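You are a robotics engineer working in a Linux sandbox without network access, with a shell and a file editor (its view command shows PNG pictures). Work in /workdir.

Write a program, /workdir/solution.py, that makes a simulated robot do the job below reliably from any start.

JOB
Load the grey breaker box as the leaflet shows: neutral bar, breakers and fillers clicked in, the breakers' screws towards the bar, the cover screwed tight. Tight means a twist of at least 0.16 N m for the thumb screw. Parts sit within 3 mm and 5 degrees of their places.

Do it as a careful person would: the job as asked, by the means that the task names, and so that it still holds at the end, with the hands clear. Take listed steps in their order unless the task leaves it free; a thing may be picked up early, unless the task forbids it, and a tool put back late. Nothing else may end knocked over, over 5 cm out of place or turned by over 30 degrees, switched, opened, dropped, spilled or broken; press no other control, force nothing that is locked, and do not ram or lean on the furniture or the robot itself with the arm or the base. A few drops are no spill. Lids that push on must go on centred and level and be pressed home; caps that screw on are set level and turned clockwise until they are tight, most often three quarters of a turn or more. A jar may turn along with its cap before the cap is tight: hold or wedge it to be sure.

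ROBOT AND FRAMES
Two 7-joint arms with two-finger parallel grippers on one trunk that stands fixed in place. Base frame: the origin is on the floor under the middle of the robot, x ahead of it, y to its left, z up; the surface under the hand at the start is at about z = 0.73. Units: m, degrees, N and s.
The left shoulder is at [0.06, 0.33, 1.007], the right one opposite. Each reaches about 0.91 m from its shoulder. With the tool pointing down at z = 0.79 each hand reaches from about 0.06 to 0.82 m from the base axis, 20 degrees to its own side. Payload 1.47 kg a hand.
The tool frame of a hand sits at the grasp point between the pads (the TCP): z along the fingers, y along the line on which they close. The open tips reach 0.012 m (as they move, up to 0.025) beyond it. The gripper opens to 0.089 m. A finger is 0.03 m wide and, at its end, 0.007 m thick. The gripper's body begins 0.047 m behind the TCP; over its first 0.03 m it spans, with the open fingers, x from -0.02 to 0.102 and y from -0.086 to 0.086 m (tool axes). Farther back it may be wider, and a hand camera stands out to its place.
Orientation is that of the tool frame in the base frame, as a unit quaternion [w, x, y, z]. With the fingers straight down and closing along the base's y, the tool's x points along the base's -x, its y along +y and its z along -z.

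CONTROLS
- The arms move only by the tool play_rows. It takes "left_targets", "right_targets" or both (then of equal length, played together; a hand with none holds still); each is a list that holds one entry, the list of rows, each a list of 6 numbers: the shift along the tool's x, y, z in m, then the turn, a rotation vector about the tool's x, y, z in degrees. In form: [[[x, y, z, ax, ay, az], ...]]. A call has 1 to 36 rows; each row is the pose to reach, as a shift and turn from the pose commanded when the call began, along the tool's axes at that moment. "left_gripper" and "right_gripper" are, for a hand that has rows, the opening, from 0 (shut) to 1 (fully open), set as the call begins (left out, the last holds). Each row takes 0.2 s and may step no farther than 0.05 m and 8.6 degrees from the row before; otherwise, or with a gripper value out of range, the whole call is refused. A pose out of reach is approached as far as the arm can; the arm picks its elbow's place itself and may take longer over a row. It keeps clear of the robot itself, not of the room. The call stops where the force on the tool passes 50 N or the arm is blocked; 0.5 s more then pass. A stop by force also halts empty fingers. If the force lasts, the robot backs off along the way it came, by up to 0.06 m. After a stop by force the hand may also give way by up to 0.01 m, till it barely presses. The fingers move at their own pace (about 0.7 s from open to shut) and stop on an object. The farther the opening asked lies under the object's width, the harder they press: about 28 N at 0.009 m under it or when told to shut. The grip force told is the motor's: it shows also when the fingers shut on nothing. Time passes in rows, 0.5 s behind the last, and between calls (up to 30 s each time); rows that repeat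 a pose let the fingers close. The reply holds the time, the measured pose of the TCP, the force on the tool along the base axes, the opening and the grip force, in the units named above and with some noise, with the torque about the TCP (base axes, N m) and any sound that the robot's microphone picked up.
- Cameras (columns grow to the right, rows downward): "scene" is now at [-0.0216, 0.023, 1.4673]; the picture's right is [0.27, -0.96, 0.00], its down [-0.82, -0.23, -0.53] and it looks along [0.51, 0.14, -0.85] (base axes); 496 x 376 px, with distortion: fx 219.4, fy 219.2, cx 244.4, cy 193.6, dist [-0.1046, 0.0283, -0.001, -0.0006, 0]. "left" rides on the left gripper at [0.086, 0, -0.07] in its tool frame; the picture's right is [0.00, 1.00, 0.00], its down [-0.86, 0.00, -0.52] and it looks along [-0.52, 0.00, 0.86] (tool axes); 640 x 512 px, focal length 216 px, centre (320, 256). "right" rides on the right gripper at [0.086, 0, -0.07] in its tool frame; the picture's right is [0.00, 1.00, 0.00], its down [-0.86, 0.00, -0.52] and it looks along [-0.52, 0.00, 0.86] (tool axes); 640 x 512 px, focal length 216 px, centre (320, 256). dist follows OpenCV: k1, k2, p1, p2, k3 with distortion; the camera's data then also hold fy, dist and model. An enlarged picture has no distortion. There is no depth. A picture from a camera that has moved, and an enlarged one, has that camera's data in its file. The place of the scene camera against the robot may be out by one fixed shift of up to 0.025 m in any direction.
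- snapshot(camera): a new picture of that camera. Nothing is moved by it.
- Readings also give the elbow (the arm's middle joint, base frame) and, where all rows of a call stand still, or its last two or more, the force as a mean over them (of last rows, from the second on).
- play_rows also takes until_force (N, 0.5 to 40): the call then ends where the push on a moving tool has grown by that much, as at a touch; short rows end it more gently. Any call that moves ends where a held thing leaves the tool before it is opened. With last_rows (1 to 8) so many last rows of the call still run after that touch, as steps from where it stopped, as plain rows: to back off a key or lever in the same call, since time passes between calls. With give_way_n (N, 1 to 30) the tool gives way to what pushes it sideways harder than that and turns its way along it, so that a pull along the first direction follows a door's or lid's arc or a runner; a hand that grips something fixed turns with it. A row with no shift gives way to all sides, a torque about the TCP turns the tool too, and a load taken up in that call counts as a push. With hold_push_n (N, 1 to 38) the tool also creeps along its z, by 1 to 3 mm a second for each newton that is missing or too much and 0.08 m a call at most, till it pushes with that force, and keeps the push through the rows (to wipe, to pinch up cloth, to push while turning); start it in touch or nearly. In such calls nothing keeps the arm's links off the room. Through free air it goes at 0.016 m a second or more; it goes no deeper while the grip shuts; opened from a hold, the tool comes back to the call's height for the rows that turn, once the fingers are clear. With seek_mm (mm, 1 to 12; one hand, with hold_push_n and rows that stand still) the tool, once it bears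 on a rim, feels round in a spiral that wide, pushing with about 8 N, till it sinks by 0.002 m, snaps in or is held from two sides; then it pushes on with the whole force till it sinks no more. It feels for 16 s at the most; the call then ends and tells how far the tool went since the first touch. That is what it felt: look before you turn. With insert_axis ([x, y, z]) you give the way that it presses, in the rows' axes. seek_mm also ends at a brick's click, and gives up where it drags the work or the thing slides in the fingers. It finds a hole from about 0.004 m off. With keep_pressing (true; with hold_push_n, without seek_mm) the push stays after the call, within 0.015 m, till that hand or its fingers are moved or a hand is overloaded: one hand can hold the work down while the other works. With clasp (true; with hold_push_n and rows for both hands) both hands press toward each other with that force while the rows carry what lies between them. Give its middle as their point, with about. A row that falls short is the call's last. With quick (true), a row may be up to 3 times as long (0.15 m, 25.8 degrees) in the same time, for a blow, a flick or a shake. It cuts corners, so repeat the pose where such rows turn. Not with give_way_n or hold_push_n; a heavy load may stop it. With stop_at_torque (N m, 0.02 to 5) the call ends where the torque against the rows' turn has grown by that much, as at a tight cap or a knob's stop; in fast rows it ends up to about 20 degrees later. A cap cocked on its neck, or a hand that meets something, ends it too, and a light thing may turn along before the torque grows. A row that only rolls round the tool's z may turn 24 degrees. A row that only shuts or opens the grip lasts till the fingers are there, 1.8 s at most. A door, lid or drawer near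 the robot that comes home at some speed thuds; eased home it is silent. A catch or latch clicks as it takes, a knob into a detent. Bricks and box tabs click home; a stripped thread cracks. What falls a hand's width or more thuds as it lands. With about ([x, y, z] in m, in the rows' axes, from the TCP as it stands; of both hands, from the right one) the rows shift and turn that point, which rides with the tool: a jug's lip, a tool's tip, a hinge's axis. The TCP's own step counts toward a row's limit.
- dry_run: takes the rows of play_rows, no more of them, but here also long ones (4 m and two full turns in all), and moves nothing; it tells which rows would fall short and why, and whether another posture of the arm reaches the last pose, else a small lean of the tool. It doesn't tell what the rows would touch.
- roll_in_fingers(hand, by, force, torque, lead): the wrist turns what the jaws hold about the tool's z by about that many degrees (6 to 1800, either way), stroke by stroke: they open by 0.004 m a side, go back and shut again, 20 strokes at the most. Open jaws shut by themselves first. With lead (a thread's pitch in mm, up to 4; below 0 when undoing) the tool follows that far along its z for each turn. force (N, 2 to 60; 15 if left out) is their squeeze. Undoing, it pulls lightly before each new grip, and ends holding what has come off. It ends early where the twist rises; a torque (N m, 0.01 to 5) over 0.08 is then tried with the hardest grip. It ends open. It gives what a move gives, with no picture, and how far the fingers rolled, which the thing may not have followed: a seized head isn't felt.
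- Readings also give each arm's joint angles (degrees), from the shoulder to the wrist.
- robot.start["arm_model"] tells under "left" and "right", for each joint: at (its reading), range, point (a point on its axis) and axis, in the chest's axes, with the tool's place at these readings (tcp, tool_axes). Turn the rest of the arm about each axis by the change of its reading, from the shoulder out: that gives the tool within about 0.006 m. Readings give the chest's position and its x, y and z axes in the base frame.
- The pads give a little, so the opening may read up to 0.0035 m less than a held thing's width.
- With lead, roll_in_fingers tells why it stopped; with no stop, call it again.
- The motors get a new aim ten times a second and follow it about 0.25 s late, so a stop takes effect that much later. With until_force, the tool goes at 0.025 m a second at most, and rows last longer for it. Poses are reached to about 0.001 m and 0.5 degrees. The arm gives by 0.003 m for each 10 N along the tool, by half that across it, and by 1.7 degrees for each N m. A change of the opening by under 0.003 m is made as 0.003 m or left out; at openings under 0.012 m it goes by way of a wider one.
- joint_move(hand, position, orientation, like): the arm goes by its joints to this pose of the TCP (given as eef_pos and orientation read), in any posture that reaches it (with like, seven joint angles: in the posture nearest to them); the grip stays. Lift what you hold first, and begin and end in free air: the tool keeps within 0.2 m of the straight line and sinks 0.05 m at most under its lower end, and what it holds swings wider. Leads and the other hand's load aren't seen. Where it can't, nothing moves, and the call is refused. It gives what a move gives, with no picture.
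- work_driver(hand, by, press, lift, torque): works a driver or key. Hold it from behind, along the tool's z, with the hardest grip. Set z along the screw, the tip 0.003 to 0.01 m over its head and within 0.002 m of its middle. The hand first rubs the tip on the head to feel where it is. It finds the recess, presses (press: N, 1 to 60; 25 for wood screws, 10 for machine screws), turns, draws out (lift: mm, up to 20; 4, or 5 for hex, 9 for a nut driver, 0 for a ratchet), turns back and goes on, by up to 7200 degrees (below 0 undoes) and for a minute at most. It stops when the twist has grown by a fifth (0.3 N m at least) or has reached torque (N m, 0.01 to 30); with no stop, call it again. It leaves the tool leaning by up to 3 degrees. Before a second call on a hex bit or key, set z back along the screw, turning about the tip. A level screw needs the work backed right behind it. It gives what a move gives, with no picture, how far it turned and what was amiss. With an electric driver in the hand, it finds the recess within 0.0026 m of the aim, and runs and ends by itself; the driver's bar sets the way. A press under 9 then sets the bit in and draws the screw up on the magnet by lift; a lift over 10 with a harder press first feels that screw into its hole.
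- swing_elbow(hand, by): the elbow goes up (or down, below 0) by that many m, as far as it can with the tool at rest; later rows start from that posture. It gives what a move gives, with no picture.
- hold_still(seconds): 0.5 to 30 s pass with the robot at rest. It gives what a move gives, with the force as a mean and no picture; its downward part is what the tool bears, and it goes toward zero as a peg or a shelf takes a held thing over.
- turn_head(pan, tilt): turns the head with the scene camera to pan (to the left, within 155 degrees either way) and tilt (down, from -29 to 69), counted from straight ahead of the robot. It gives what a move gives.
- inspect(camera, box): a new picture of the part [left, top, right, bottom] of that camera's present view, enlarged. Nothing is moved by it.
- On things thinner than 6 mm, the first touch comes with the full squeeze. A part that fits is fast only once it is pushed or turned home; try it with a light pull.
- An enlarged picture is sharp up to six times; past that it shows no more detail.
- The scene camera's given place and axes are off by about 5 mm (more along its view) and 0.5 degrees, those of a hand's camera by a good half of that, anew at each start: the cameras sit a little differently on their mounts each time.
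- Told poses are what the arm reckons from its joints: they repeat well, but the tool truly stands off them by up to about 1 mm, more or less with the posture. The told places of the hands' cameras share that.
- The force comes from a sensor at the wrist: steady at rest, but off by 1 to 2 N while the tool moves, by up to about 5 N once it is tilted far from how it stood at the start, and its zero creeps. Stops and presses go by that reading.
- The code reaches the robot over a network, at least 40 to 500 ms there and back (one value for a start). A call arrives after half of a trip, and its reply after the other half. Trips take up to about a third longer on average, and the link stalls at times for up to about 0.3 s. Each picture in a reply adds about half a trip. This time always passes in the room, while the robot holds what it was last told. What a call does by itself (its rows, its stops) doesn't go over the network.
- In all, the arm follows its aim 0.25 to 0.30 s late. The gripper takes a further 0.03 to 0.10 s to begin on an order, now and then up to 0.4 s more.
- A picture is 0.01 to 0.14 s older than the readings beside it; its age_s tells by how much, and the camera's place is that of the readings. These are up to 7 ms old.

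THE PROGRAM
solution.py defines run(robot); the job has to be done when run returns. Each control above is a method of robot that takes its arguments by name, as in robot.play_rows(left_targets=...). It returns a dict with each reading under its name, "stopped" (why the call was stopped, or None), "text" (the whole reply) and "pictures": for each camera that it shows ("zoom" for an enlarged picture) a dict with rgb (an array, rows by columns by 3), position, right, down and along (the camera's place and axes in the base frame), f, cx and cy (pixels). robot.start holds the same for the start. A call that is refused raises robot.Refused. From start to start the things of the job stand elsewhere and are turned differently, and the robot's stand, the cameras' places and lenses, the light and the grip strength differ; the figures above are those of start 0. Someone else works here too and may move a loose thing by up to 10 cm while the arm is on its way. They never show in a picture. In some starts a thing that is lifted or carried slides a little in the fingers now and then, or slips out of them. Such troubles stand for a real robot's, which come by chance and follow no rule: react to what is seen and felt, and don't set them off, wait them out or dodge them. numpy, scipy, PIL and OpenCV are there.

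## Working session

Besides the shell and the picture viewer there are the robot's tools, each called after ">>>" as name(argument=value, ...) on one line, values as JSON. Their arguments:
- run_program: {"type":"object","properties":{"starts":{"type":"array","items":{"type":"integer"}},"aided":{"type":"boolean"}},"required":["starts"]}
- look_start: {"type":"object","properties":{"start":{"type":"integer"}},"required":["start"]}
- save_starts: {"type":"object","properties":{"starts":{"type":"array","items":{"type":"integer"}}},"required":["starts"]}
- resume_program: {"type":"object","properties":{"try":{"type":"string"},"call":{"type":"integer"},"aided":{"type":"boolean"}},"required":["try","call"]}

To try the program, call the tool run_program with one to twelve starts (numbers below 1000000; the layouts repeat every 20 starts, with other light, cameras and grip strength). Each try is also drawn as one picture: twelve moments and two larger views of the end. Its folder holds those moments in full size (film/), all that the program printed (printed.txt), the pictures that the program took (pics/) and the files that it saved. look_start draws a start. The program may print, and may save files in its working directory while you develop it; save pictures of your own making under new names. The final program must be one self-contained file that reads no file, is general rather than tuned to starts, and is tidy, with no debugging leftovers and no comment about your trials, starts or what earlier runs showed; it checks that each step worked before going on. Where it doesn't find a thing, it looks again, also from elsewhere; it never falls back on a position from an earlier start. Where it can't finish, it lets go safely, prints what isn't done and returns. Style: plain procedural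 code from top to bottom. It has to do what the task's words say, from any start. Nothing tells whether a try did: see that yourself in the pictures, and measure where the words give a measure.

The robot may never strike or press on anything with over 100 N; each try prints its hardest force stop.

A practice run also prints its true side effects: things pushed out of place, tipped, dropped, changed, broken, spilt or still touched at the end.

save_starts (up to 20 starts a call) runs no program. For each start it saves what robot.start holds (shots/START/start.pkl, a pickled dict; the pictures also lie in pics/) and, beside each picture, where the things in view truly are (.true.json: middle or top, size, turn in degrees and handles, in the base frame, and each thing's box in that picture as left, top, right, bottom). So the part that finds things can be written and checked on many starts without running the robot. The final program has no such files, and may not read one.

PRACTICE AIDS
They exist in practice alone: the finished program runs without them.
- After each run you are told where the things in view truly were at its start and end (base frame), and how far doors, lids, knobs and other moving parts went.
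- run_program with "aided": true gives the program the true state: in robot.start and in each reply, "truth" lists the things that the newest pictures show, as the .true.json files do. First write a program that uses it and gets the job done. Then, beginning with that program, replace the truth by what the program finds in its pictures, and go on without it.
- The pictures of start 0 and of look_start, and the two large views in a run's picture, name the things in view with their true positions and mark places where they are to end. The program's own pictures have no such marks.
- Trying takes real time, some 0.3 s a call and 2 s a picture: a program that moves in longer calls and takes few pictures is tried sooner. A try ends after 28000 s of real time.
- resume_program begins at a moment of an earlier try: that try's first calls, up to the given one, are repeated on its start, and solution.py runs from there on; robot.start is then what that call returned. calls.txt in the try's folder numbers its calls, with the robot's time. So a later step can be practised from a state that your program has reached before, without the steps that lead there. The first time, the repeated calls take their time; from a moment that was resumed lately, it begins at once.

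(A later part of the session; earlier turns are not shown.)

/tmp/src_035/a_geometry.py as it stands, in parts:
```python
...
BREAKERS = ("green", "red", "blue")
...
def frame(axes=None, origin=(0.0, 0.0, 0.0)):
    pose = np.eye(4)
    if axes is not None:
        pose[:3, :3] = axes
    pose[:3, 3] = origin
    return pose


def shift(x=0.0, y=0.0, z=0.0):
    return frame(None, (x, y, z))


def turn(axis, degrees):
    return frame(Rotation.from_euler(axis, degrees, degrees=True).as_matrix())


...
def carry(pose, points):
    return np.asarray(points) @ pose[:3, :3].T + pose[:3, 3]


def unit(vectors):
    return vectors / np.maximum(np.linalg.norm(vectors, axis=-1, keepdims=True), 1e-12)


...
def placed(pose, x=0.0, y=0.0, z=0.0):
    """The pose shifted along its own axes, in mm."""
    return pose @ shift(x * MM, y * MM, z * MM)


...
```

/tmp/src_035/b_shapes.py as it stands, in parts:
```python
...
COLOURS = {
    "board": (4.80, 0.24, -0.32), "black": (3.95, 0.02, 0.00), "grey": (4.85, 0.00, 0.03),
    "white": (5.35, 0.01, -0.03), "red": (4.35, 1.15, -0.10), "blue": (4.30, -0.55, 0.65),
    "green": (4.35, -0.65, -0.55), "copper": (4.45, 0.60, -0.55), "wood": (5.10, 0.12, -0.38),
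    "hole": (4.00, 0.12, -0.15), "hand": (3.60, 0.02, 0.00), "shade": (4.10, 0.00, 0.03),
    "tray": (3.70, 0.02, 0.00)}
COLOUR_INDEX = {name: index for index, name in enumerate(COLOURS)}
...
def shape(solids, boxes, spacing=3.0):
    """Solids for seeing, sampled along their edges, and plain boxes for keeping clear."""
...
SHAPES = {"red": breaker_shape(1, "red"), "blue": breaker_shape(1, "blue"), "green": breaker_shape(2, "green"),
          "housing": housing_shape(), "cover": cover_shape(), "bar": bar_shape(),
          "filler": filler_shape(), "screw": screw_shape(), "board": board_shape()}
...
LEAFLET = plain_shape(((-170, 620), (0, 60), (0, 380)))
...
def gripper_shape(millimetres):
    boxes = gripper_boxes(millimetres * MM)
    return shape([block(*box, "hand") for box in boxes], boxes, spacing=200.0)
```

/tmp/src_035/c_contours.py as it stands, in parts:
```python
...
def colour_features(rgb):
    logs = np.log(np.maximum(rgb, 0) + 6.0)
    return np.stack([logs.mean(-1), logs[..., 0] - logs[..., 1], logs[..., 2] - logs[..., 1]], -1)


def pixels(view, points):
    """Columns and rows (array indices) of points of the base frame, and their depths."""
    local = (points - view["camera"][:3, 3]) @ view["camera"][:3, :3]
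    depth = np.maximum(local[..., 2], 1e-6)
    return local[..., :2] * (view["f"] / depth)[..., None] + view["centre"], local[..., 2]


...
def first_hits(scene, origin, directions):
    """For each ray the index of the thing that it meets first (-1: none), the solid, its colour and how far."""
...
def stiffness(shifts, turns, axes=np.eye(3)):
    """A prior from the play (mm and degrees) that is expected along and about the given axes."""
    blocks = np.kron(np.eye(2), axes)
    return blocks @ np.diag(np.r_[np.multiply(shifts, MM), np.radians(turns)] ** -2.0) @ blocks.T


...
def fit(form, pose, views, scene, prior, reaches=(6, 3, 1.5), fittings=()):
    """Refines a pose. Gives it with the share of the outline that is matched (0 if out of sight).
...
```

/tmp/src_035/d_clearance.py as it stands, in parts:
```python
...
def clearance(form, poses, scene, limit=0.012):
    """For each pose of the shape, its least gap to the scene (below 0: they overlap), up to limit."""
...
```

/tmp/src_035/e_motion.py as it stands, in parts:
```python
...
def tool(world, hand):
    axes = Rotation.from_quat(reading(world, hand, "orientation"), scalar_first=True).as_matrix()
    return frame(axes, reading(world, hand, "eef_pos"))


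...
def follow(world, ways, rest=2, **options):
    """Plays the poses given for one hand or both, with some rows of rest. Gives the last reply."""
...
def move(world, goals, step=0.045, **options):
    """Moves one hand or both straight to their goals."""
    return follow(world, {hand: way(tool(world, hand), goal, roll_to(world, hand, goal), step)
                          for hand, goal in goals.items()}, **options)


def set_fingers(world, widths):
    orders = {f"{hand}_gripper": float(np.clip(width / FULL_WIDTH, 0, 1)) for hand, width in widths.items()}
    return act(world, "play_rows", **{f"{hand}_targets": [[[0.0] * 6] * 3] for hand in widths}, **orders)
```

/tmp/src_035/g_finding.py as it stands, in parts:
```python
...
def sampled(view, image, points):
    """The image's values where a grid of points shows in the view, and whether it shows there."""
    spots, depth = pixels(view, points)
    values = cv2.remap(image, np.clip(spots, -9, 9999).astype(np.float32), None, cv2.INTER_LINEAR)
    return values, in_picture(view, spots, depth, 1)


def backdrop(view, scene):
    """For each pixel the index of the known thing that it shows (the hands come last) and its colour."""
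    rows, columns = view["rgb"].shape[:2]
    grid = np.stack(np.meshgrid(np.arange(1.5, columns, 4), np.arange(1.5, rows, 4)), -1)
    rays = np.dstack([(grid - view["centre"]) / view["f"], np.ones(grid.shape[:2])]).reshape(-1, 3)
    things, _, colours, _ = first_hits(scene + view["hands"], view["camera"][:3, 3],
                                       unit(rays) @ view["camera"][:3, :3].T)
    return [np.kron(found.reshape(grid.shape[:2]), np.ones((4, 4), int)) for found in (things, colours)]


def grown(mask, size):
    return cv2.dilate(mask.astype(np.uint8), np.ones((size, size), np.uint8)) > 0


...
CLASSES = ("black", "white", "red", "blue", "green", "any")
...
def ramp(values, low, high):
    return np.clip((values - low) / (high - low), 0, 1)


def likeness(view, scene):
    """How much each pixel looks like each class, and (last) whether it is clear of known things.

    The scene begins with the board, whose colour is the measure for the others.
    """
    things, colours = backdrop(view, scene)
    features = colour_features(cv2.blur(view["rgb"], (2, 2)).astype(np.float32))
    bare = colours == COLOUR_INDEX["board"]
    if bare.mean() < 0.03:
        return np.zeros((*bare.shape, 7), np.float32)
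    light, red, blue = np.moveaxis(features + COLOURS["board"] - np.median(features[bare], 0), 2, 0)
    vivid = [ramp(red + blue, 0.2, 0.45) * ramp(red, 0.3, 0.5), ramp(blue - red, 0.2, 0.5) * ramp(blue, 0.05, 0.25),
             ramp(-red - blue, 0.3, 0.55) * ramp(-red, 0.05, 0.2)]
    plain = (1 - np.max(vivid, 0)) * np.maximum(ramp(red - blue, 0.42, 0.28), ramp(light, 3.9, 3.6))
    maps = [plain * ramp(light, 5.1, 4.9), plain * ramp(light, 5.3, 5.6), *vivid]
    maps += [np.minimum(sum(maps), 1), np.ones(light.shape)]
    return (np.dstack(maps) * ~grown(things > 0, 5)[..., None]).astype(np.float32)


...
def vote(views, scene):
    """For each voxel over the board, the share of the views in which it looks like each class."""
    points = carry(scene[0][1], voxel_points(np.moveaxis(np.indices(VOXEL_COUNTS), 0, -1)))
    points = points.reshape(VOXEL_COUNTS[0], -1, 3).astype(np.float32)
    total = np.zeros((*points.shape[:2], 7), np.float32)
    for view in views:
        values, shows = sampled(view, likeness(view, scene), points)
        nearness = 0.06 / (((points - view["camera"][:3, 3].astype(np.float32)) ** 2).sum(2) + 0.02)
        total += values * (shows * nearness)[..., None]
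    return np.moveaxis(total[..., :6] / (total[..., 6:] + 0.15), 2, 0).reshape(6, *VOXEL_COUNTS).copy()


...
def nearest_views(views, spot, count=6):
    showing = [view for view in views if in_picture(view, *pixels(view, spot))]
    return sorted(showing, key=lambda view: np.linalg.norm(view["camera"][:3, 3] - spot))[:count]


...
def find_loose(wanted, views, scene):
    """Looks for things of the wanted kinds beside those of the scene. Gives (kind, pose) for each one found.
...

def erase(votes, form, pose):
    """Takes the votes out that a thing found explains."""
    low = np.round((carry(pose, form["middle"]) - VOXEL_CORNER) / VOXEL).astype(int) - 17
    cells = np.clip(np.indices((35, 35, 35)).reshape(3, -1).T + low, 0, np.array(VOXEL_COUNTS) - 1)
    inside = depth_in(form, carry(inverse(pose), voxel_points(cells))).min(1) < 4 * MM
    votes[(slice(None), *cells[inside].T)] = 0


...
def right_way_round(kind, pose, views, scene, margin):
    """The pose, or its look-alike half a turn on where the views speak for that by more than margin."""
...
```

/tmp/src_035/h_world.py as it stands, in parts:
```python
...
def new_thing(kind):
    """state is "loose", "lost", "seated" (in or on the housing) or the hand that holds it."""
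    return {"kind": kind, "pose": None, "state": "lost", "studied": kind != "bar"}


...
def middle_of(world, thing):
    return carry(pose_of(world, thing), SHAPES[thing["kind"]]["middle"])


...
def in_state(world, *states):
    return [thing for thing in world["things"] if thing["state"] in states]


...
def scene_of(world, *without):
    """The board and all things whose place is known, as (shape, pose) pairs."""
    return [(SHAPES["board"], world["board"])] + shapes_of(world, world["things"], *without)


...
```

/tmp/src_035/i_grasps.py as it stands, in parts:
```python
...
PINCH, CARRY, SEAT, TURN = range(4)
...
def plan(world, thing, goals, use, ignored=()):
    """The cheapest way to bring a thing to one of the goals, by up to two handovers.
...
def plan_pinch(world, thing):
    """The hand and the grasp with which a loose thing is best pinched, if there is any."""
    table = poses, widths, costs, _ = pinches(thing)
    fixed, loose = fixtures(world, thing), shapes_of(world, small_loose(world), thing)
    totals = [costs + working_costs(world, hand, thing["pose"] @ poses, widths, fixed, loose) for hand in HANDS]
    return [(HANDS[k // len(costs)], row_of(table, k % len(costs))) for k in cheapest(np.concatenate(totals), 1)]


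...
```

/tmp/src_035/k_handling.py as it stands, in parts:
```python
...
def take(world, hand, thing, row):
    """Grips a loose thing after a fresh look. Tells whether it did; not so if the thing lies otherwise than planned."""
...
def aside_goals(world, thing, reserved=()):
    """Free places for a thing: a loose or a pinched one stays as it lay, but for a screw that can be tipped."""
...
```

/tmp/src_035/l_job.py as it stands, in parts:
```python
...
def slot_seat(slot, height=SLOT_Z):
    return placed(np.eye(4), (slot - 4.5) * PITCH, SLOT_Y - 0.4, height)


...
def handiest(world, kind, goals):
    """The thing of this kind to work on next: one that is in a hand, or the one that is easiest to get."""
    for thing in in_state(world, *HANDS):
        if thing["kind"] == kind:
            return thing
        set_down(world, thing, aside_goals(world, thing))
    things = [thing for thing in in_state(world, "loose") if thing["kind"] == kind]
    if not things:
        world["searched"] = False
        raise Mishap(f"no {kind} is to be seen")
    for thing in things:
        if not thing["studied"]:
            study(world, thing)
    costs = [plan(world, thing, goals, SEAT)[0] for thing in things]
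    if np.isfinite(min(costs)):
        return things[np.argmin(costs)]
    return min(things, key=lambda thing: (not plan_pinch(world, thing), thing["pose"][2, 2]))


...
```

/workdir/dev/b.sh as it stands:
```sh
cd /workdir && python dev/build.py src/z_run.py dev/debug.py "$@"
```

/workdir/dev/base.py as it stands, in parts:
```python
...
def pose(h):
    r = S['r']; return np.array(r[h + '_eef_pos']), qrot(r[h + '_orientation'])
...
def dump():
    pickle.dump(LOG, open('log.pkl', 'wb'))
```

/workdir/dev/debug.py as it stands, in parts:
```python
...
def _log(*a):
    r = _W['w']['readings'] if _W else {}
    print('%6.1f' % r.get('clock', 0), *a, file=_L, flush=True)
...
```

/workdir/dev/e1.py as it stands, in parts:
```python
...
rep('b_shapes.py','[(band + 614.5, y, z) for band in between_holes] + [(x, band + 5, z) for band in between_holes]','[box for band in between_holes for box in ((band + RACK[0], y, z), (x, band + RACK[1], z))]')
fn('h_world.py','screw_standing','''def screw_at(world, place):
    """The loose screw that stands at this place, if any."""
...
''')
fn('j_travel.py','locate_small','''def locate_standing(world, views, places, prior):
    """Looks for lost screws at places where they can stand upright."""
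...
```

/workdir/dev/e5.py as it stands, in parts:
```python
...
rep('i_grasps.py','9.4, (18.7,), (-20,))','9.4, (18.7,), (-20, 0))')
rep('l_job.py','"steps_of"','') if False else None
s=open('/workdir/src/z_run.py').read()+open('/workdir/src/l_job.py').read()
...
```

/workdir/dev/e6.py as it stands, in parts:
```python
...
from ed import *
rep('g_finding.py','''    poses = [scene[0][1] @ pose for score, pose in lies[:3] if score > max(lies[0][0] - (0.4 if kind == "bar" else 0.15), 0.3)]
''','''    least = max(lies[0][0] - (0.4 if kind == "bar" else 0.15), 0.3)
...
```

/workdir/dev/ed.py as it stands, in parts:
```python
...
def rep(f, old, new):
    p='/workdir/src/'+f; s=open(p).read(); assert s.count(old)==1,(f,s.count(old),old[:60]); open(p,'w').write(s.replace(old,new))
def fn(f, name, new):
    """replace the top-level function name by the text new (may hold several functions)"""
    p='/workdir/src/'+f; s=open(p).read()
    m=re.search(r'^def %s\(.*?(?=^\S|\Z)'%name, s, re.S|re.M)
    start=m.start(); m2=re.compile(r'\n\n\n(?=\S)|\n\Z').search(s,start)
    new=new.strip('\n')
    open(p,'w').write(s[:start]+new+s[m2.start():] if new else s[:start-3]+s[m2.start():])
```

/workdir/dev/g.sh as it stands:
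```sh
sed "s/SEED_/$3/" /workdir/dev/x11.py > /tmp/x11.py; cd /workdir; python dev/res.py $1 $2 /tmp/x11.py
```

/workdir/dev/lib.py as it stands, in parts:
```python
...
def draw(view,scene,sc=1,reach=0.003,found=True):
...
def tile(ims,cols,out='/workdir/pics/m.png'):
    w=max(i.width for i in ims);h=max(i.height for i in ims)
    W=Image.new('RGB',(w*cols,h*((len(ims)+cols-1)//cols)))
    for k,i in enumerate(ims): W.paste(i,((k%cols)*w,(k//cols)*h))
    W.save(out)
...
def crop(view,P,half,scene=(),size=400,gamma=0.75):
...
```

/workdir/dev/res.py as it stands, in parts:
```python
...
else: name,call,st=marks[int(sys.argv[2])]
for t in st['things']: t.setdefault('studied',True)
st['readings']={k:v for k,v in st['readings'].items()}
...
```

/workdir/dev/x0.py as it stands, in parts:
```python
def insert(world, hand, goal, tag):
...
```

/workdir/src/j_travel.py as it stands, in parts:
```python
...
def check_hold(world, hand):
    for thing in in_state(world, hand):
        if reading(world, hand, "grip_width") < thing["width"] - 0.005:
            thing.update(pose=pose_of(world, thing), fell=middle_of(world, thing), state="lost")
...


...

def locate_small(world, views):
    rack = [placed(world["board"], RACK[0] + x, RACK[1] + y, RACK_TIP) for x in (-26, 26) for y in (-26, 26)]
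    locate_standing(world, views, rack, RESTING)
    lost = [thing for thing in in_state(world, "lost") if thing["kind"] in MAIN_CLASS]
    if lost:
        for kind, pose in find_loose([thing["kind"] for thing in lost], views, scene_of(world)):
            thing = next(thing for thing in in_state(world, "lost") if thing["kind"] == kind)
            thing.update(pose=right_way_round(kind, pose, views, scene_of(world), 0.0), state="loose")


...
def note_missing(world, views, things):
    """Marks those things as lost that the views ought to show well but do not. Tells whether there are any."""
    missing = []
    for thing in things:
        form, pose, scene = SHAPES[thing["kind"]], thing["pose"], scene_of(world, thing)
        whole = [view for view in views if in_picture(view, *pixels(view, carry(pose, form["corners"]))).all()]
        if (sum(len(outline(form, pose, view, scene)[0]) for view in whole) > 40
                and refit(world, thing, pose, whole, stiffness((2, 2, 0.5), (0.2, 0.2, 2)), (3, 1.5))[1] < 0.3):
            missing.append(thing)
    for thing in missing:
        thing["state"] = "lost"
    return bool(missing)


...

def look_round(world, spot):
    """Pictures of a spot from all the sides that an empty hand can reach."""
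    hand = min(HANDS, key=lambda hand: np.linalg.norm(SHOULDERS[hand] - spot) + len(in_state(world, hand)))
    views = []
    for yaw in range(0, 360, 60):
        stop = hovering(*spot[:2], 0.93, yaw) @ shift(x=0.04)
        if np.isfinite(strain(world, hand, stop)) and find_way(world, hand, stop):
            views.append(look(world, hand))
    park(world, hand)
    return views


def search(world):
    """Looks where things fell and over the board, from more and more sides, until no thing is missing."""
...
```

```bash
cd /workdir && cat > /tmp/e2.py <<'E'
import sys; sys.path.insert(0,'/workdir/dev')
from ed import *
fn('g_finding.py','backdrop','''
def backdrop(view, scene):
    """For each pixel the index of the known thing that it shows (the hands come last), its colour and how far."""
    rows, columns = view["rgb"].shape[:2]
    grid = np.stack(np.meshgrid(np.arange(1.5, columns, 4), np.arange(1.5, rows, 4)), -1)
    rays = np.dstack([(grid - view["centre"]) / view["f"], np.ones(grid.shape[:2])]).reshape(-1, 3)
    things, _, colours, distances = first_hits(scene + view["hands"], view["camera"][:3, 3],
                                               unit(rays) @ view["camera"][:3, :3].T)
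    return [found.reshape(grid.shape[:2]).repeat(4, 0).repeat(4, 1) for found in (things, colours, distances)]
''')
fn('g_finding.py','likeness','''
def likeness(view, colours):
    """How much each pixel looks like each class, and (last) whether that can be told.

    colours are those that the pixels are expected to show; the board's is the measure for the others.
    """
    features = colour_features(cv2.blur(view["rgb"], (2, 2)).astype(np.float32))
    bare = colours == COLOUR_INDEX["board"]
    if bare.mean() < 0.03:
        return np.zeros((*bare.shape, 7), np.float32)
    light, red, blue = np.moveaxis(features + COLOURS["board"] - np.median(features[bare], 0), 2, 0)
    vivid = [ramp(red + blue, 0.2, 0.45) * ramp(red, 0.3, 0.5), ramp(blue - red, 0.2, 0.5) * ramp(blue, 0.05, 0.25),
             ramp(-red - blue, 0.3, 0.55) * ramp(-red, 0.05, 0.2)]
    plain = (1 - np.max(vivid, 0)) * np.maximum(ramp(red - blue, 0.42, 0.28), ramp(light, 3.9, 3.6))
    maps = [plain * ramp(light, 5.1, 4.9), plain * ramp(light, 5.3, 5.6), *vivid]
    maps += [np.minimum(sum(maps), 1), np.ones(light.shape)]
    return np.dstack(maps).astype(np.float32)
''')
rep('g_finding.py','''        values, shows = sampled(view, likeness(view, scene), points)
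''','''        things, colours, _ = backdrop(view, scene)
        values, shows = sampled(view, likeness(view, colours) * ~grown(things > 0, 5)[..., None], points)
''')
rep('g_finding.py','''def erase(votes, form, pose):''','''def colour_signs(kind, view, scene, points):
    """For a grid of points: up to 1 where it shows in a breaker's colour, down to -1 where not, 0 where it is hidden."""
    _, colours, distances = backdrop(view, scene)
    alike = likeness(view, colours)
    signs = (2 * alike[..., CLASSES.index(kind)] - alike[..., 6]) * ~grown(colours == COLOUR_INDEX[kind], 5)
    values, shows = sampled(view, np.dstack([signs, np.minimum(distances, 9)]).astype(np.float32), points)
    return values[..., 0] * shows * (np.linalg.norm(points - view["camera"][:3, 3], axis=-1) < values[..., 1])


def coloured_skin(kind):
    """Points on the free faces of a breaker's coloured part, from its middle, and each one's area as a normal."""
    middle, half = SHAPES[kind]["box middles"][1], SHAPES[kind]["box halves"][1]
    points, areas = [], []
    for axis, side in ((0, 1), (0, -1), (1, 1), (1, -1), (2, 1)):
        for shares in itertools.product((-0.75, -0.25, 0.25, 0.75), repeat=2):
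            points.append(np.insert(shares, axis, side) * half)
            areas.append(side * np.eye(3)[axis] * half.prod() / half[axis])
    return middle, np.array(points), np.array(areas)


def find_tumbled(kind, views, scene):
    """Looks for a breaker that lies any way up on or in other things, by its colour. Gives its pose and match."""
    axes = np.arange(-0.3, 0.8, 0.008), np.arange(-0.27, 0.17, 0.008), np.arange(0.0, 0.13, 0.008)
    points = carry(scene[0][1], np.stack(np.meshgrid(*axes, indexing="ij"), -1))
    signs = np.array([colour_signs(kind, view, scene, points.reshape(len(points), -1, 3)) for view in views])
    heat = gaussian_filter((np.maximum(signs, 0).sum(0) / (np.abs(signs).sum(0) + 2)).reshape(points.shape[:3]), 0.8)
    spot = points.reshape(-1, 3)[heat.argmax()]
    if heat.max() < 0.2:
        return None, 0.0
    views, (middle, skin, areas) = nearest_views(views, spot, 8), coloured_skin(kind)
    turns = Rotation.random(3000, 0).as_matrix()
    strides, offsets = np.array([48 * 48, 48, 1]), np.array(list(itertools.product(range(-4, 5, 2), repeat=3)))
    cells = (np.round(skin @ np.swapaxes(turns, 1, 2) / 0.0025).astype(int) + 24) @ strides
    near = spot + 0.0025 * (np.moveaxis(np.indices((48, 48, 48)), 0, -1).reshape(48, -1, 3) - 24)
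    scores = 0.0
    for view in views:
        sight = unit(view["camera"][:3, 3] - spot) @ turns
        weights = np.maximum(sight @ areas.T, 0)
        signs = colour_signs(kind, view, scene, near)
        scores += np.array([(signs.take(cells + offset) * weights).sum(1) for offset in offsets @ strides])
    poses = [frame(turns[k], spot + 0.0025 * offsets[scores[:, k].argmax()]) @ shift(*-middle)
             for k in np.argsort(-scores.max(0))[:300]]
    poses = [pose for pose, gap in zip(poses, clearance(SHAPES[kind], poses, scene)) if gap > -0.012][:16]
    play = stiffness((30, 30, 30), (30, 30, 30))
    return max((fit(SHAPES[kind], pose, views, scene, play, (9, 7, 5, 4, 3, 2, 1.5)) for pose in poses),
               key=lambda found: found[1], default=(None, 0.0))


def erase(votes, form, pose):''')
E
python /tmp/e2.py; cat > dev/t46.py <<'E'
exec(open('/workdir/dev/lib.py').read())
import re
def load(run):
    V,marks,final=pickle.load(open(f'/workdir/runs/{run}/log.pkl','rb'))
    for v in V:
        v['rgb']=cv2.imdecode(v['rgb'],cv2.IMREAD_COLOR); v['hands']=[(gripper_shape(round(w)),p) for w,p in v['hands']]
    first=int(re.search(r'ROUND \w+ (\d+)',open(f'/workdir/runs/{run}/debug.txt').read())[1])
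    w=dict(final); w['housing'],w['cover']=w['things'][:2]
    return V[first:],w
NAMES={'green':'double breaker','red':'twenty amp breaker','blue':'fifteen amp breaker'}
if __name__=='__main__':
  for run in sys.argv[1:]:
    views,w=load(run); T={}
    for v in views:
        for t in v['truth'] or []: T[(t['name'],tuple(np.round(t['centre'],3)))]=t
    ims=[]
    for th in in_state(w,'lost'):
        t0=time.time(); k=th['kind']; std=find_loose([k],views,scene_of(w))
        t1=time.time(); pose,match=find_tumbled(k,views,scene_of(w))
        if pose is None: print(run,k,'none'); continue
        mid=carry(pose,SHAPES[k]['middle']); err=min(np.linalg.norm(mid-t['centre']) for t in T.values() if t['name']==NAMES[k])
        print(run,k,'std',[(carry(p,SHAPES[k]['middle'])*1000).round().tolist() for _,p in std],'match %.2f err %.1f gap %.1f'%(match,err*1000,1000*clearance(SHAPES[k],pose,scene_of(w))[0]),(mid*1000).round(),'up',pose[2,:3].round(2),'%.1f s'%(time.time()-t1))
        for v in nearest_views(views,mid,2):
            I=draw(v,[(SHAPES[k],pose)],2); u=pixels(v,mid)[0]*2; ims.append(I.crop((int(u[0])-130,int(u[1])-130,int(u[0])+130,int(u[1])+130)))
        th.update(pose=pose,state='loose')
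    tile(ims,6,f'/tmp/t_{run}.png')
E
nproc; for r in 036_start71 037_start74 038_start77 039_start78 040_start79; do python dev/t46.py $r > /tmp/o_$r.txt 2>&1 & done; wait; cat /tmp/o_0[34]*.txt; python - <<'E'
from PIL import Image
import glob
ims=[Image.open(f) for f in sorted(glob.glob('/tmp/t_0*.png'))]
W=Image.new('RGB',(1560,260*len(ims)))
for i,m in enumerate(ims): W.paste(m,(0,260*i))
W.save('/tmp/all.png')
E
```

```text
2
036_start71 green std [] match 0.70 err 0.9 gap -0.7 [464. 271. 790.] up [ 1.  0. -0.] 57.3 s
036_start71 red std [] match 0.59 err 1.1 gap -4.6 [554. 305. 770.] up [ 0.82 -0.01  0.57] 47.7 s
036_start71 blue std [] match 0.75 err 1.2 gap -3.7 [541.  62. 773.] up [ 1.    0.04 -0.  ] 37.4 s
037_start74 red std [] match 0.56 err 1.8 gap -1.1 [481. 163. 784.] up [-0.    1.   -0.01] 74.1 s
037_start74 blue std [] match 0.46 err 1.8 gap -1.7 [556. -63. 774.] up [-1.   -0.01  0.04] 65.7 s
038_start77 green std [] match 0.53 err 1.5 gap -2.0 [498. 366. 789.] up [-1.    0.   -0.02] 55.4 s
038_start77 red std [] match 0.70 err 0.7 gap -0.2 [431. 321. 801.] up [-0. -0.  1.] 44.7 s
038_start77 blue std [] match 0.57 err 1.6 gap -0.9 [465. 241. 777.] up [-1.    0.01 -0.01] 29.0 s
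039_start78 green std [] match 0.63 err 0.9 gap -2.4 [607. -57. 785.] up [ 1.    0.01 -0.01] 74.3 s
039_start78 blue std [] match 0.28 err 317.6 gap 12.0 [759.  71. 800.] up [-0.26  0.01 -0.96] 57.5 s
039_start78 red std [] match 0.43 err 3.1 gap -6.4 [ 624. -168.  777.] up [-0.99 -0.04 -0.14] 31.8 s
040_start79 red std [] match 0.60 err 0.9 gap 0.7 [600.   2. 775.] up [ 1.   -0.    0.01] 61.4 s
040_start79 blue std [] match 0.64 err 1.2 gap 0.6 [ 647. -178.  815.] up [-1.    0.04 -0.02] 61.1 s
```

View /tmp/all.png

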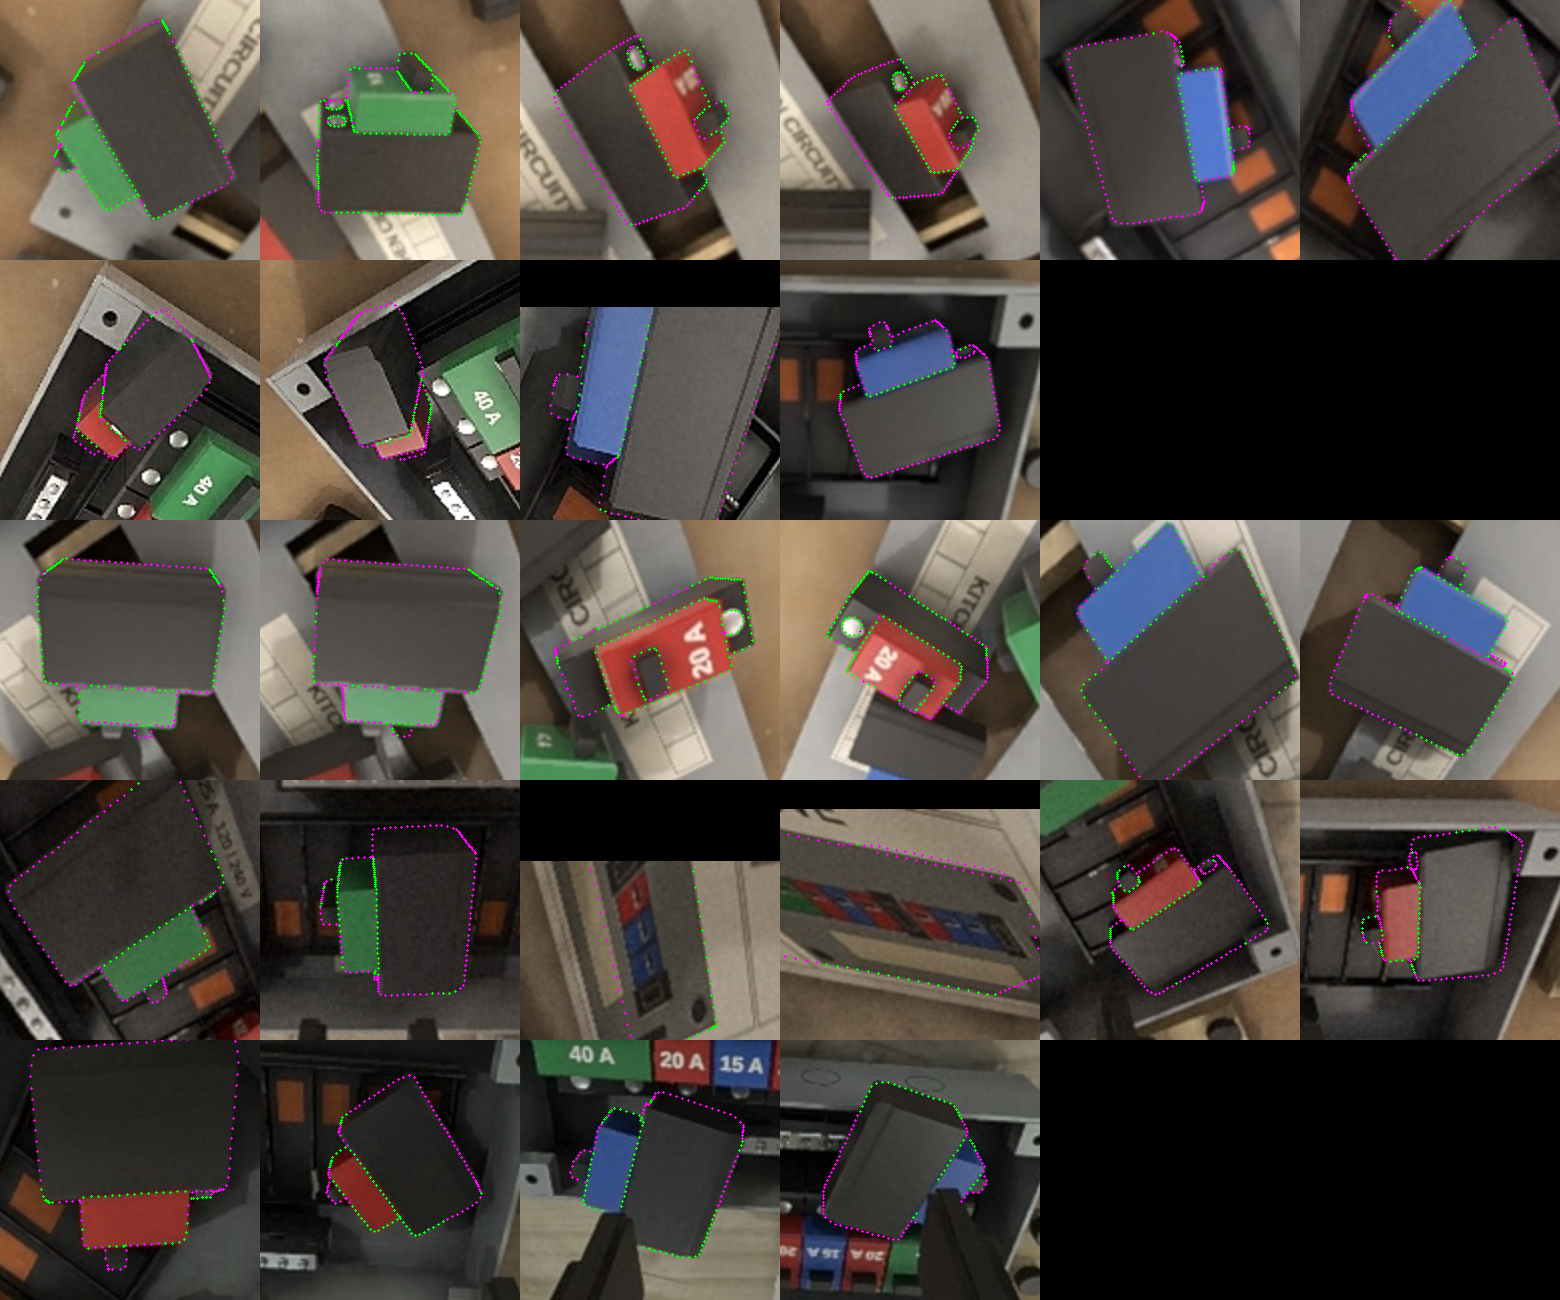

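```bash
cd /workdir && sed -n 150,185p src/b_shapes.py && cat > /tmp/e3.py <<'E'
import sys; sys.path.insert(0,'/workdir/dev')
from ed import *
rep('j_travel.py','''def look_round(world, spot):''','''def locate_tumbled(world, views):
    """Looks for lost breakers in the housing, on the cover and wherever else they may lean."""
    for thing in in_state(world, "lost"):
        if thing["kind"] in BREAKERS:
            scene = scene_of(world) + [(LEAFLET, world["leaflet"])]
            pose, match = find_tumbled(thing["kind"], views, scene)
            if match > 0.38:
                thing.update(pose=right_way_round(thing["kind"], pose, views, scene, 0.0), state="loose", tumbled=True)


def look_round(world, spot):''')
rep('j_travel.py','''        locate_small(world, views)
        if not in_state(world, "lost"):''','''        locate_small(world, views)
        locate_tumbled(world, views)
        if not in_state(world, "lost"):''')
rep('h_world.py','''"studied": kind != "bar"}''','''"studied": kind != "bar", "tumbled": False}''')
rep('l_job.py','''    """The thing of this kind to work on next: one that is in a hand, or the one that is easiest to get."""''',
'''    """The thing of this kind to work on next: one in a hand, one that may lie in the way, or the easiest to get."""''')
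rep('l_job.py','''    for thing in things:
        if not thing["studied"]:''','''    things = [thing for thing in things if thing["tumbled"]] or things
    for thing in things:
        if not thing["studied"]:''')
E
python /tmp/e3.py; sed -i "s/t.setdefault('studied',True)/t.setdefault('studied',True); t.setdefault('tumbled',False)/" dev/res.py
sed -i "s/find_tumbled(k,views,scene_of(w))/find_tumbled(k,views,scene_of(w)+[(LEAFLET,w['leaflet'])])/" dev/t46.py; (python dev/t46.py 039_start78 036_start71 > /tmp/o1.txt &  python dev/t46.py 037_start74 040_start79 > /tmp/o2.txt; wait); cat /tmp/o1.txt /tmp/o2.txt
```

```text
def board_shape():
    """The board under the kit, in the axes of the cover on its rest, z up from the board's face."""
    rests = [(span(5, end * 110), span(75), (0, 20)) for end in (-1, 1)]
    x, y, z = rack = span(40, RACK[0]), span(40, RACK[1]), (0, 20)
    between_holes = np.array([(-40, -33), (-19, 19), (33, 40)])
    bars = [box for band in between_holes for box in ((band + RACK[0], y, z), (x, band + RACK[1], z))]
    solids = [block(*BOARD, "board")] + [block(*box, "wood") for box in rests + [rack]]
    return shape(solids, bars + rests, spacing=10.0)


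def plain_shape(*boxes):
    return shape([block(*box, "wood") for box in boxes], boxes, spacing=500.0)


SHAPES = {"red": breaker_shape(1, "red"), "blue": breaker_shape(1, "blue"), "green": breaker_shape(2, "green"),
          "housing": housing_shape(), "cover": cover_shape(), "bar": bar_shape(),
          "filler": filler_shape(), "screw": screw_shape(), "board": board_shape()}
GROUND = plain_shape(BOARD, ((-330, 845), (-268, 330), (-60, -12)))
LEAFLET = plain_shape(((-170, 620), (0, 60), (0, 380)))


def tip_depth(width):
    """How far the fingertips reach beyond the TCP at this opening."""
    return np.sqrt(0.055 ** 2 - (width / 2 - 0.009) ** 2) - 0.030


def gripper_boxes(width):
    """The fingers, their links, the body, the camera and the wrist in the tool frame (mm)."""
    gap, tip = width / 2 / MM, tip_depth(width) / MM
    knuckle = np.interp(gap, (0, 13, 26, 44.5), (51, 64, 74, 86))
    front = np.interp(gap, (0, 13, 26, 44.5), (-32, -36, -42, -52))
    finger = [(span(15), (gap, gap + 7), (tip - 39, tip)),
              (span(8.5), (gap + 7, gap + 13), (tip - 40, tip - 9)),
              (span(14), (max(gap - 3, 0), gap + 19), (-48, tip - 39)),
              (span(12), (gap + 19, gap + 33), (-62, tip - 45)),
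039_start78 green std [] match 0.63 err 0.9 gap -2.4 [607. -57. 785.] up [ 1.    0.01 -0.01] 33.6 s
039_start78 blue std [] match 0.61 err 1.6 gap -1.9 [477. -78. 805.] up [-0.02 -0.25 -0.97] 28.7 s
039_start78 red std [] match 0.43 err 3.1 gap -6.4 [ 624. -168.  777.] up [-0.99 -0.04 -0.14] 28.3 s
036_start71 green std [] match 0.70 err 0.9 gap -0.7 [464. 271. 790.] up [ 1.  0. -0.] 20.1 s
036_start71 red std [] match 0.59 err 1.1 gap -4.6 [554. 305. 770.] up [ 0.82 -0.01  0.57] 12.2 s
036_start71 blue std [] match 0.75 err 1.2 gap -3.7 [541.  62. 773.] up [ 1.    0.04 -0.  ] 14.1 s
037_start74 red std [] match 0.56 err 1.8 gap -1.1 [481. 163. 784.] up [-0.    1.   -0.01] 29.7 s
037_start74 blue std [] match 0.46 err 1.8 gap -1.7 [556. -63. 774.] up [-1.   -0.01  0.04] 25.9 s
040_start79 red std [] match 0.60 err 0.9 gap 0.7 [600.   2. 775.] up [ 1.   -0.    0.01] 24.5 s
040_start79 blue std [] match 0.64 err 1.2 gap 0.6 [ 647. -178.  815.] up [-1.    0.04 -0.02] 23.2 s
```

```bash
cd /workdir && cat > dev/t47.py <<'E'
__name__='x'
exec(open('/workdir/dev/t46.py').read())
import os
for run in sys.argv[1:]:
    f=f'/tmp/w_{run}.pkl'
    if not os.path.exists(f):
        views,w=load(run)
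        lost=[i for i,t in enumerate(w['things']) if t['state']=='lost']
        locate_tumbled(w,views); pickle.dump((w,lost),open(f,'wb'))
    w,lost=pickle.load(open(f,'rb')); w['free holes']=w['free']
    for i in lost:
        th=w['things'][i]; others=[w['things'][j] for j in lost if j!=i]
        for o in others: o['state']='lost'
        goals=[w['housing']['pose']@slot_seat(8 if th['kind']!='green' else .5)]
        r=plan(w,th,goals,SEAT); a=plan(w,th,aside_goals(w,th),CARRY); p=plan_pinch(w,th)
        print(run,th['kind'],(middle_of(w,th)*1000).round(),'seat %.1f'%r[0],[(h[0],round(k[1]*1000)) for h,k in r[1]],'aside %.1f'%a[0],'pinch',[(h,round(k[1]*1000)) for h,k in p],flush=True)
        for o in others: o['state']='loose'
E
(python dev/t47.py 039_start78 036_start71 > /tmp/o1.txt 2>&1 &  python dev/t47.py 037_start74 040_start79 038_start77 > /tmp/o2.txt 2>&1; wait); cat /tmp/o1.txt /tmp/o2.txt
```

```text
039_start78 green [607. -57. 785.] seat 3.0 [('r', 75), ('l', 44)] aside 0.4 pinch [('right', 75)]
039_start78 blue [477. -78. 805.] seat inf [] aside inf pinch [('right', 32)]
039_start78 red [ 624. -168.  777.] seat inf [] aside inf pinch []
036_start71 green [464. 271. 790.] seat 3.4 [('l', 75), ('r', 44)] aside 0.0 pinch [('left', 73)]
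036_start71 red [554. 305. 770.] seat 5.9 [('l', 75), ('r', 44)] aside 2.0 pinch [('left', 75)]
036_start71 blue [541.  62. 773.] seat 9.5 [('r', 63), ('l', 25), ('r', 44)] aside 5.2 pinch [('right', 76)]
037_start74 red [481. 163. 784.] seat inf [] aside inf pinch []
037_start74 blue [556. -63. 774.] seat inf [] aside inf pinch [('right', 80)]
040_start79 red [600.   2. 775.] seat 4.4 [('l', 75), ('r', 44)] aside 2.4 pinch [('left', 74)]
040_start79 blue [ 647. -178.  815.] seat 6.9 [('r', 75), ('l', 44)] aside 3.6 pinch [('right', 75)]
038_start77 green [498. 366. 789.] seat 3.3 [('l', 75), ('r', 44)] aside 0.0 pinch [('left', 75)]
038_start77 red [431. 321. 801.] seat 0.6 [('l', 44)] aside 0.0 pinch [('left', 32)]
038_start77 blue [465. 241. 777.] seat 4.1 [('l', 75), ('r', 44)] aside 3.2 pinch [('left', 75)]
```

```bash
cd /workdir && cat > dev/x12.py <<'E'

# ---- test harness: lets go of breakers over the housing or the cover, to try the recovery
_rng = np.random.default_rng(SEED_); _dropped = []; _seen = []
_lift = lift
def lift(world, thing):
    _lift(world, thing)
    if thing['kind'] in BREAKERS and not any(t is thing for t in _seen) and all(t['state'] == 'seated' for t in _dropped):
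        _seen.append(thing)
        if _rng.random() > CHANCE_: return
        _dropped.append(thing); hand = thing['state']; T = tool(world, hand)
        where = 'cover' if hand == 'left' and _rng.random() < 0.4 else 'housing'
        aim = placed(world[where]['pose'], _rng.uniform(-120, 120), _rng.uniform(-50, 40), 0)[:3, 3]
        d = aim - middle_of(world, thing); d[2] = _rng.uniform(0.88, 0.90) - middle_of(world, thing)[2]
        move(world, {hand: shift(z=max(d[2], 0)) @ T}); move(world, {hand: shift(*d) @ T @ turn('y', _rng.uniform(-15, 15))})
        follow(world, {hand: [shift(*unit(d) * (1, 1, 0) * 0.006 * k) @ tool(world, hand) for k in (1, 2, 3)]}, 1, **{hand + '_gripper': 1.0})
        move(world, {hand: shift(z=0.04) @ tool(world, hand)}); set_fingers(world, {hand: 0.0}); _log('DROPPED', thing['kind'], where)
        check_hold(world, hand)
_search = search
def search(world):
    _search(world)
    _log('  FOUND', [(t['kind'], t['tumbled'], np.round(middle_of(world, t) * 1000).astype(int).tolist(), t['pose'][2, :3].round(2).tolist()) if t['state'] == 'loose' else (t['kind'], t['state']) for t in _dropped[-1:]])
_park = park
def park(world, hand):
    if in_state(world, hand): _log('LOADED PARK', hand)
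    _park(world, hand)
_find_way = find_way
def find_way(world, hand, goal, onward=()):
    r = _find_way(world, hand, goal, onward)
    if in_state(world, hand) and abs(goal[2, 3] - 0.95) < 1e-6: _log('BOARD STOP', hand, r)
    return r
_steps_of2 = steps_of
def steps_of(world): return [s for s in _steps_of2(world) if 'breaker' in s[0] or 'bar' in s[0]]
ATTEMPTS = 6
E
cat > dev/g2.sh <<'E'
sed "s/SEED_/$3/; s/CHANCE_/$4/" /workdir/dev/x12.py > /tmp/x12.py; cd /workdir; python dev/res.py $1 $2 /tmp/x12.py
E
sh dev/g2.sh 030_start79 2 11 0.0
```

```text
2403 lines
click_in call 79
```

>>> resume_program(try="030_start79", call=79)

```text
start 79: the program ran to its end; ended at 808 s after 312 calls; force stops 0; side effects: none; picture: runs/041_start79/film.png
truly, at the start (base frame, m): breaker housing middle [0.598, -0.094, 0.773], turned 86.0 degrees; breaker cover middle [0.53, 0.295, 0.77], turned -90.0 degrees; neutral bar middle [0.322, 0.385, 0.747], turned -59.0 degrees; double breaker middle [0.326, 0.262, 0.767], turned -115.0 degrees; twenty amp breaker middle [0.355, -0.03, 0.778], turned -90.0 degrees; fifteen amp breaker middle [0.355, 0.09, 0.778], turned -90.0 degrees; twenty amp breaker middle [0.318, -0.172, 0.754], turned 117.0 degrees; twenty amp breaker middle [0.389, 0.143, 0.754], turned 130.0 degrees; fifteen amp breaker middle [0.355, -0.09, 0.778], turned -90.0 degrees; fifteen amp breaker middle [0.355, 0.03, 0.778], turned -90.0 degrees; filler plate middle [0.329, -0.328, 0.755], turned 25.0 degrees; filler plate middle [0.427, -0.288, 0.755], turned -160.0 degrees; thumb screw middle [0.509, -0.294, 0.761], turned -90.0 degrees; thumb screw middle [0.561, -0.294, 0.761], turned -90.0 degrees; thumb screw middle [0.509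, -0.346, 0.761], turned -90.0 degrees; thumb screw middle [0.561, -0.346, 0.761], turned -90.0 degrees
truly, at the end (base frame, m): breaker housing middle [0.598, -0.094, 0.773], turned 86.0 degrees; breaker cover middle [0.53, 0.295, 0.77], turned -90.0 degrees; neutral bar middle [0.65, -0.098, 0.78], turned 86.0 degrees; double breaker middle [0.576, -0.194, 0.791], turned 86.0 degrees; twenty amp breaker middle [0.579, -0.156, 0.791], turned 86.0 degrees; fifteen amp breaker middle [0.59, -0.004, 0.791], turned 86.0 degrees; twenty amp breaker middle [0.586, -0.055, 0.791], turned 86.0 degrees; twenty amp breaker middle [0.582, -0.106, 0.791], turned 86.0 degrees; fifteen amp breaker middle [0.588, -0.03, 0.791], turned 86.0 degrees; fifteen amp breaker middle [0.581, -0.131, 0.791], turned 86.0 degrees; filler plate middle [0.329, -0.328, 0.755], turned 25.0 degrees; filler plate middle [0.427, -0.288, 0.755], turned -160.0 degrees; thumb screw middle [0.509, -0.294, 0.761], turned -90.0 degrees; thumb screw middle [0.561, -0.294, 0.761], turned -90.0 degrees; thumb screw middle [0.509, -0.346, 0.761], turned -90.0 degrees; thumb screw middle [0.561, -0.346, 0.761], turned -90.0 degrees
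calls 391 views 34 clock 807.7 real 844 seated 8
```

```bash
cd /workdir && grep "BOARD STOP\|LOADED\|DROPPED\|FOUND\|!!!!\|CLICK_IN" runs/041_*/debug.txt | cut -c1-150; sh dev/g2.sh 030_start74 2 12 0.7
```

```text
 187.2 CLICK_IN green
 227.5 BOARD STOP left True
 302.0 CLICK_IN red
 331.9 BOARD STOP right True
 366.2 CLICK_IN blue
 406.5 BOARD STOP right True
 443.9 CLICK_IN red
 541.2 CLICK_IN red
 612.8 BOARD STOP left True
 652.4 CLICK_IN blue
 689.8 BOARD STOP right True
 728.1 CLICK_IN blue
2403 lines
click_in call 84
```

>>> resume_program(try="030_start74", call=84)

```text
start 74: the program ran to its end; ended at 1166 s after 511 calls; force stops 0; side effects: none; picture: runs/042_start74/film.png
truly, at the start (base frame, m): breaker housing middle [0.523, 0.045, 0.773], turned -91.0 degrees; breaker cover middle [0.53, 0.445, 0.77], turned -90.0 degrees; neutral bar middle [0.323, 0.594, 0.747], turned -171.0 degrees; double breaker middle [0.339, 0.425, 0.767], turned -6.0 degrees; twenty amp breaker middle [0.355, 0.12, 0.778], turned -90.0 degrees; fifteen amp breaker middle [0.355, 0.24, 0.778], turned -90.0 degrees; twenty amp breaker middle [0.291, -0.036, 0.754], turned -30.0 degrees; twenty amp breaker middle [0.383, 0.305, 0.754], turned -72.0 degrees; fifteen amp breaker middle [0.347, 0.054, 0.754], turned 107.0 degrees; fifteen amp breaker middle [0.355, 0.18, 0.778], turned -90.0 degrees; filler plate middle [0.385, -0.062, 0.755], turned -43.0 degrees; filler plate middle [0.379, -0.2, 0.755], turned 119.0 degrees; thumb screw middle [0.509, -0.144, 0.761], turned -90.0 degrees; thumb screw middle [0.561, -0.144, 0.761], turned -90.0 degrees; thumb screw middle [0.509, -0.196, 0.761], turned -90.0 degrees; thumb screw middle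 [0.561, -0.196, 0.761], turned -90.0 degrees
truly, at the end (base frame, m): breaker housing middle [0.523, 0.045, 0.773], turned -91.0 degrees; breaker cover middle [0.53, 0.445, 0.77], turned -90.0 degrees; neutral bar middle [0.471, 0.046, 0.78], turned 90.0 degrees; double breaker middle [0.539, 0.146, 0.791], turned -91.0 degrees; twenty amp breaker middle [0.539, 0.108, 0.791], turned -91.0 degrees; fifteen amp breaker middle [0.539, 0.083, 0.791], turned -91.0 degrees; twenty amp breaker middle [0.538, 0.057, 0.791], turned -91.0 degrees; twenty amp breaker middle [0.538, 0.007, 0.791], turned -91.0 degrees; fifteen amp breaker middle [0.537, -0.019, 0.791], turned -90.0 degrees; fifteen amp breaker middle [0.537, -0.044, 0.791], turned -91.0 degrees; filler plate middle [0.385, -0.062, 0.755], turned -43.0 degrees; filler plate middle [0.379, -0.2, 0.755], turned 119.0 degrees; thumb screw middle [0.509, -0.144, 0.761], turned -90.0 degrees; thumb screw middle [0.561, -0.144, 0.761], turned -90.0 degrees; thumb screw middle [0.509, -0.196, 0.761], turned -90.0 degrees; thumb screw middle [0.561, -0.196, 0.761], turned -90.0 degrees
Trying again: the green has slipped out of the left hand
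Trying again: the red has slipped out of the left hand
Trying again: the blue has slipped out of the left hand
calls 595 views 97 clock 1166.2 real 1345 seated 8
```

```bash
cd /workdir && cp /tmp/solution_035.py solution.py; grep "BOARD STOP\|LOADED\|DROPPED\|FOUND\|!!!!\|CLICK_IN\|MAKE_WAY" runs/042_*/debug.txt | cut -c1-150
```

```text
 187.9 CLICK_IN green
 221.9 DROPPED green housing
 221.9 !!!! the green has slipped out of the left hand
 284.8   FOUND [('green', True, [550, 106, 798], [0.03, 0.06, 1.0])]
 284.8 CLICK_IN green
 373.0 CLICK_IN red
 405.7 DROPPED red cover
 405.7 !!!! the red has slipped out of the left hand
 461.2   FOUND [('red', True, [536, 334, 785], [-0.93, 0.38, -0.03])]
 461.2 CLICK_IN red
 579.9 CLICK_IN blue
 623.2 DROPPED blue cover
 623.2 !!!! the blue has slipped out of the left hand
 682.2   FOUND [('blue', False, [531, 417, 774], [-0.89, -0.47, 0.01])]
 682.2 CLICK_IN blue
 752.3 CLICK_IN red
 843.4 CLICK_IN red
 939.4 CLICK_IN blue
 968.2 BOARD STOP right True
1026.0 CLICK_IN blue
1052.6 BOARD STOP left True
1052.6 LOADED PARK left
```

```bash
cd /workdir; cmp solution.py /tmp/solution_035.py && echo "solution.py = 035 build"; ls runs | tail -4; grep -n -A22 "1026.0 CLICK_IN" runs/042_*/debug.txt | cut -c1-60 | head -3; awk '$1>=1048 && $1<=1075' runs/042_*/debug.txt | sed 's/F\[[^]]*\]//; s/would fall short//; s/(1 is at the shoulder)//; s/another posture.*//' | cut -c1-170
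```

```text
solution.py = 035 build
039_start78
040_start79
041_start79
042_start74
413:1026.0 CLICK_IN blue
414-1026.0    plan blue loose 9.2 [('l', 63, 1), ('r', 25, 1
415-1026.0 HOLD_OVER blue [531.0, 453.7, 773.7] [-88.6, 62.3
1048.0       #530 play l [516.7, 423.2, 883.5]  w64.0 q[55, 31, -75, 116, 31, 67, -34]   
1048.0    plan blue left 7.8 [('l', 63, 1), ('r', 25, 1), ('l', 44, 2)] 
1048.0 HAND_OVER blue [531.0, 454.4, 858.9] [-87.8, 62.4, -177.9]
1050.0       #531 play r [332.6, -500.2, 998.8]  w36.4 q[-33, -30, 0, 140, 0, 71, -33]   
1052.6       #533 play l [409.7, 487.9, 950.3]  w64.0 q[90, 32, -122, 134, 29, 66, -48]   
1052.6 BOARD STOP left True
1052.6 LOADED PARK left
1055.0       #535 play l [329.6, 499.8, 1000.1]  w64.0 q[95, 44, -139, 139, 27, 79, -59]   
1057.1       #537 swin l [329.6, 500.4, 999.4]  w64.0 q[136, 32, -170, 140, 5, 71, -37]   
1060.3       #539 play l [569.8, 339.3, 1000.9]  w64.0 q[134, -9, -132, 104, -7, 70, 4]   
1061.7       #541 swin l [569.8, 339.3, 1000.9]  w64.0 q[134, -9, -132, 104, -7, 70, 4]   
1064.0       #543 play l [630.2, 339.7, 1000.8]  w64.0 q[142, -25, -132, 87, -19, 76, 11]   
1068.2       #544 join l [329.4, 500.2, 1000.0]  w64.0 q[-20, -32, -10, 140, -6, 71, -27]   
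1073.2       #546 play l [383.4, 50.7, 916.2]  w64.0 q[39, -11, -17, 149, 77, 47, -127]   
```

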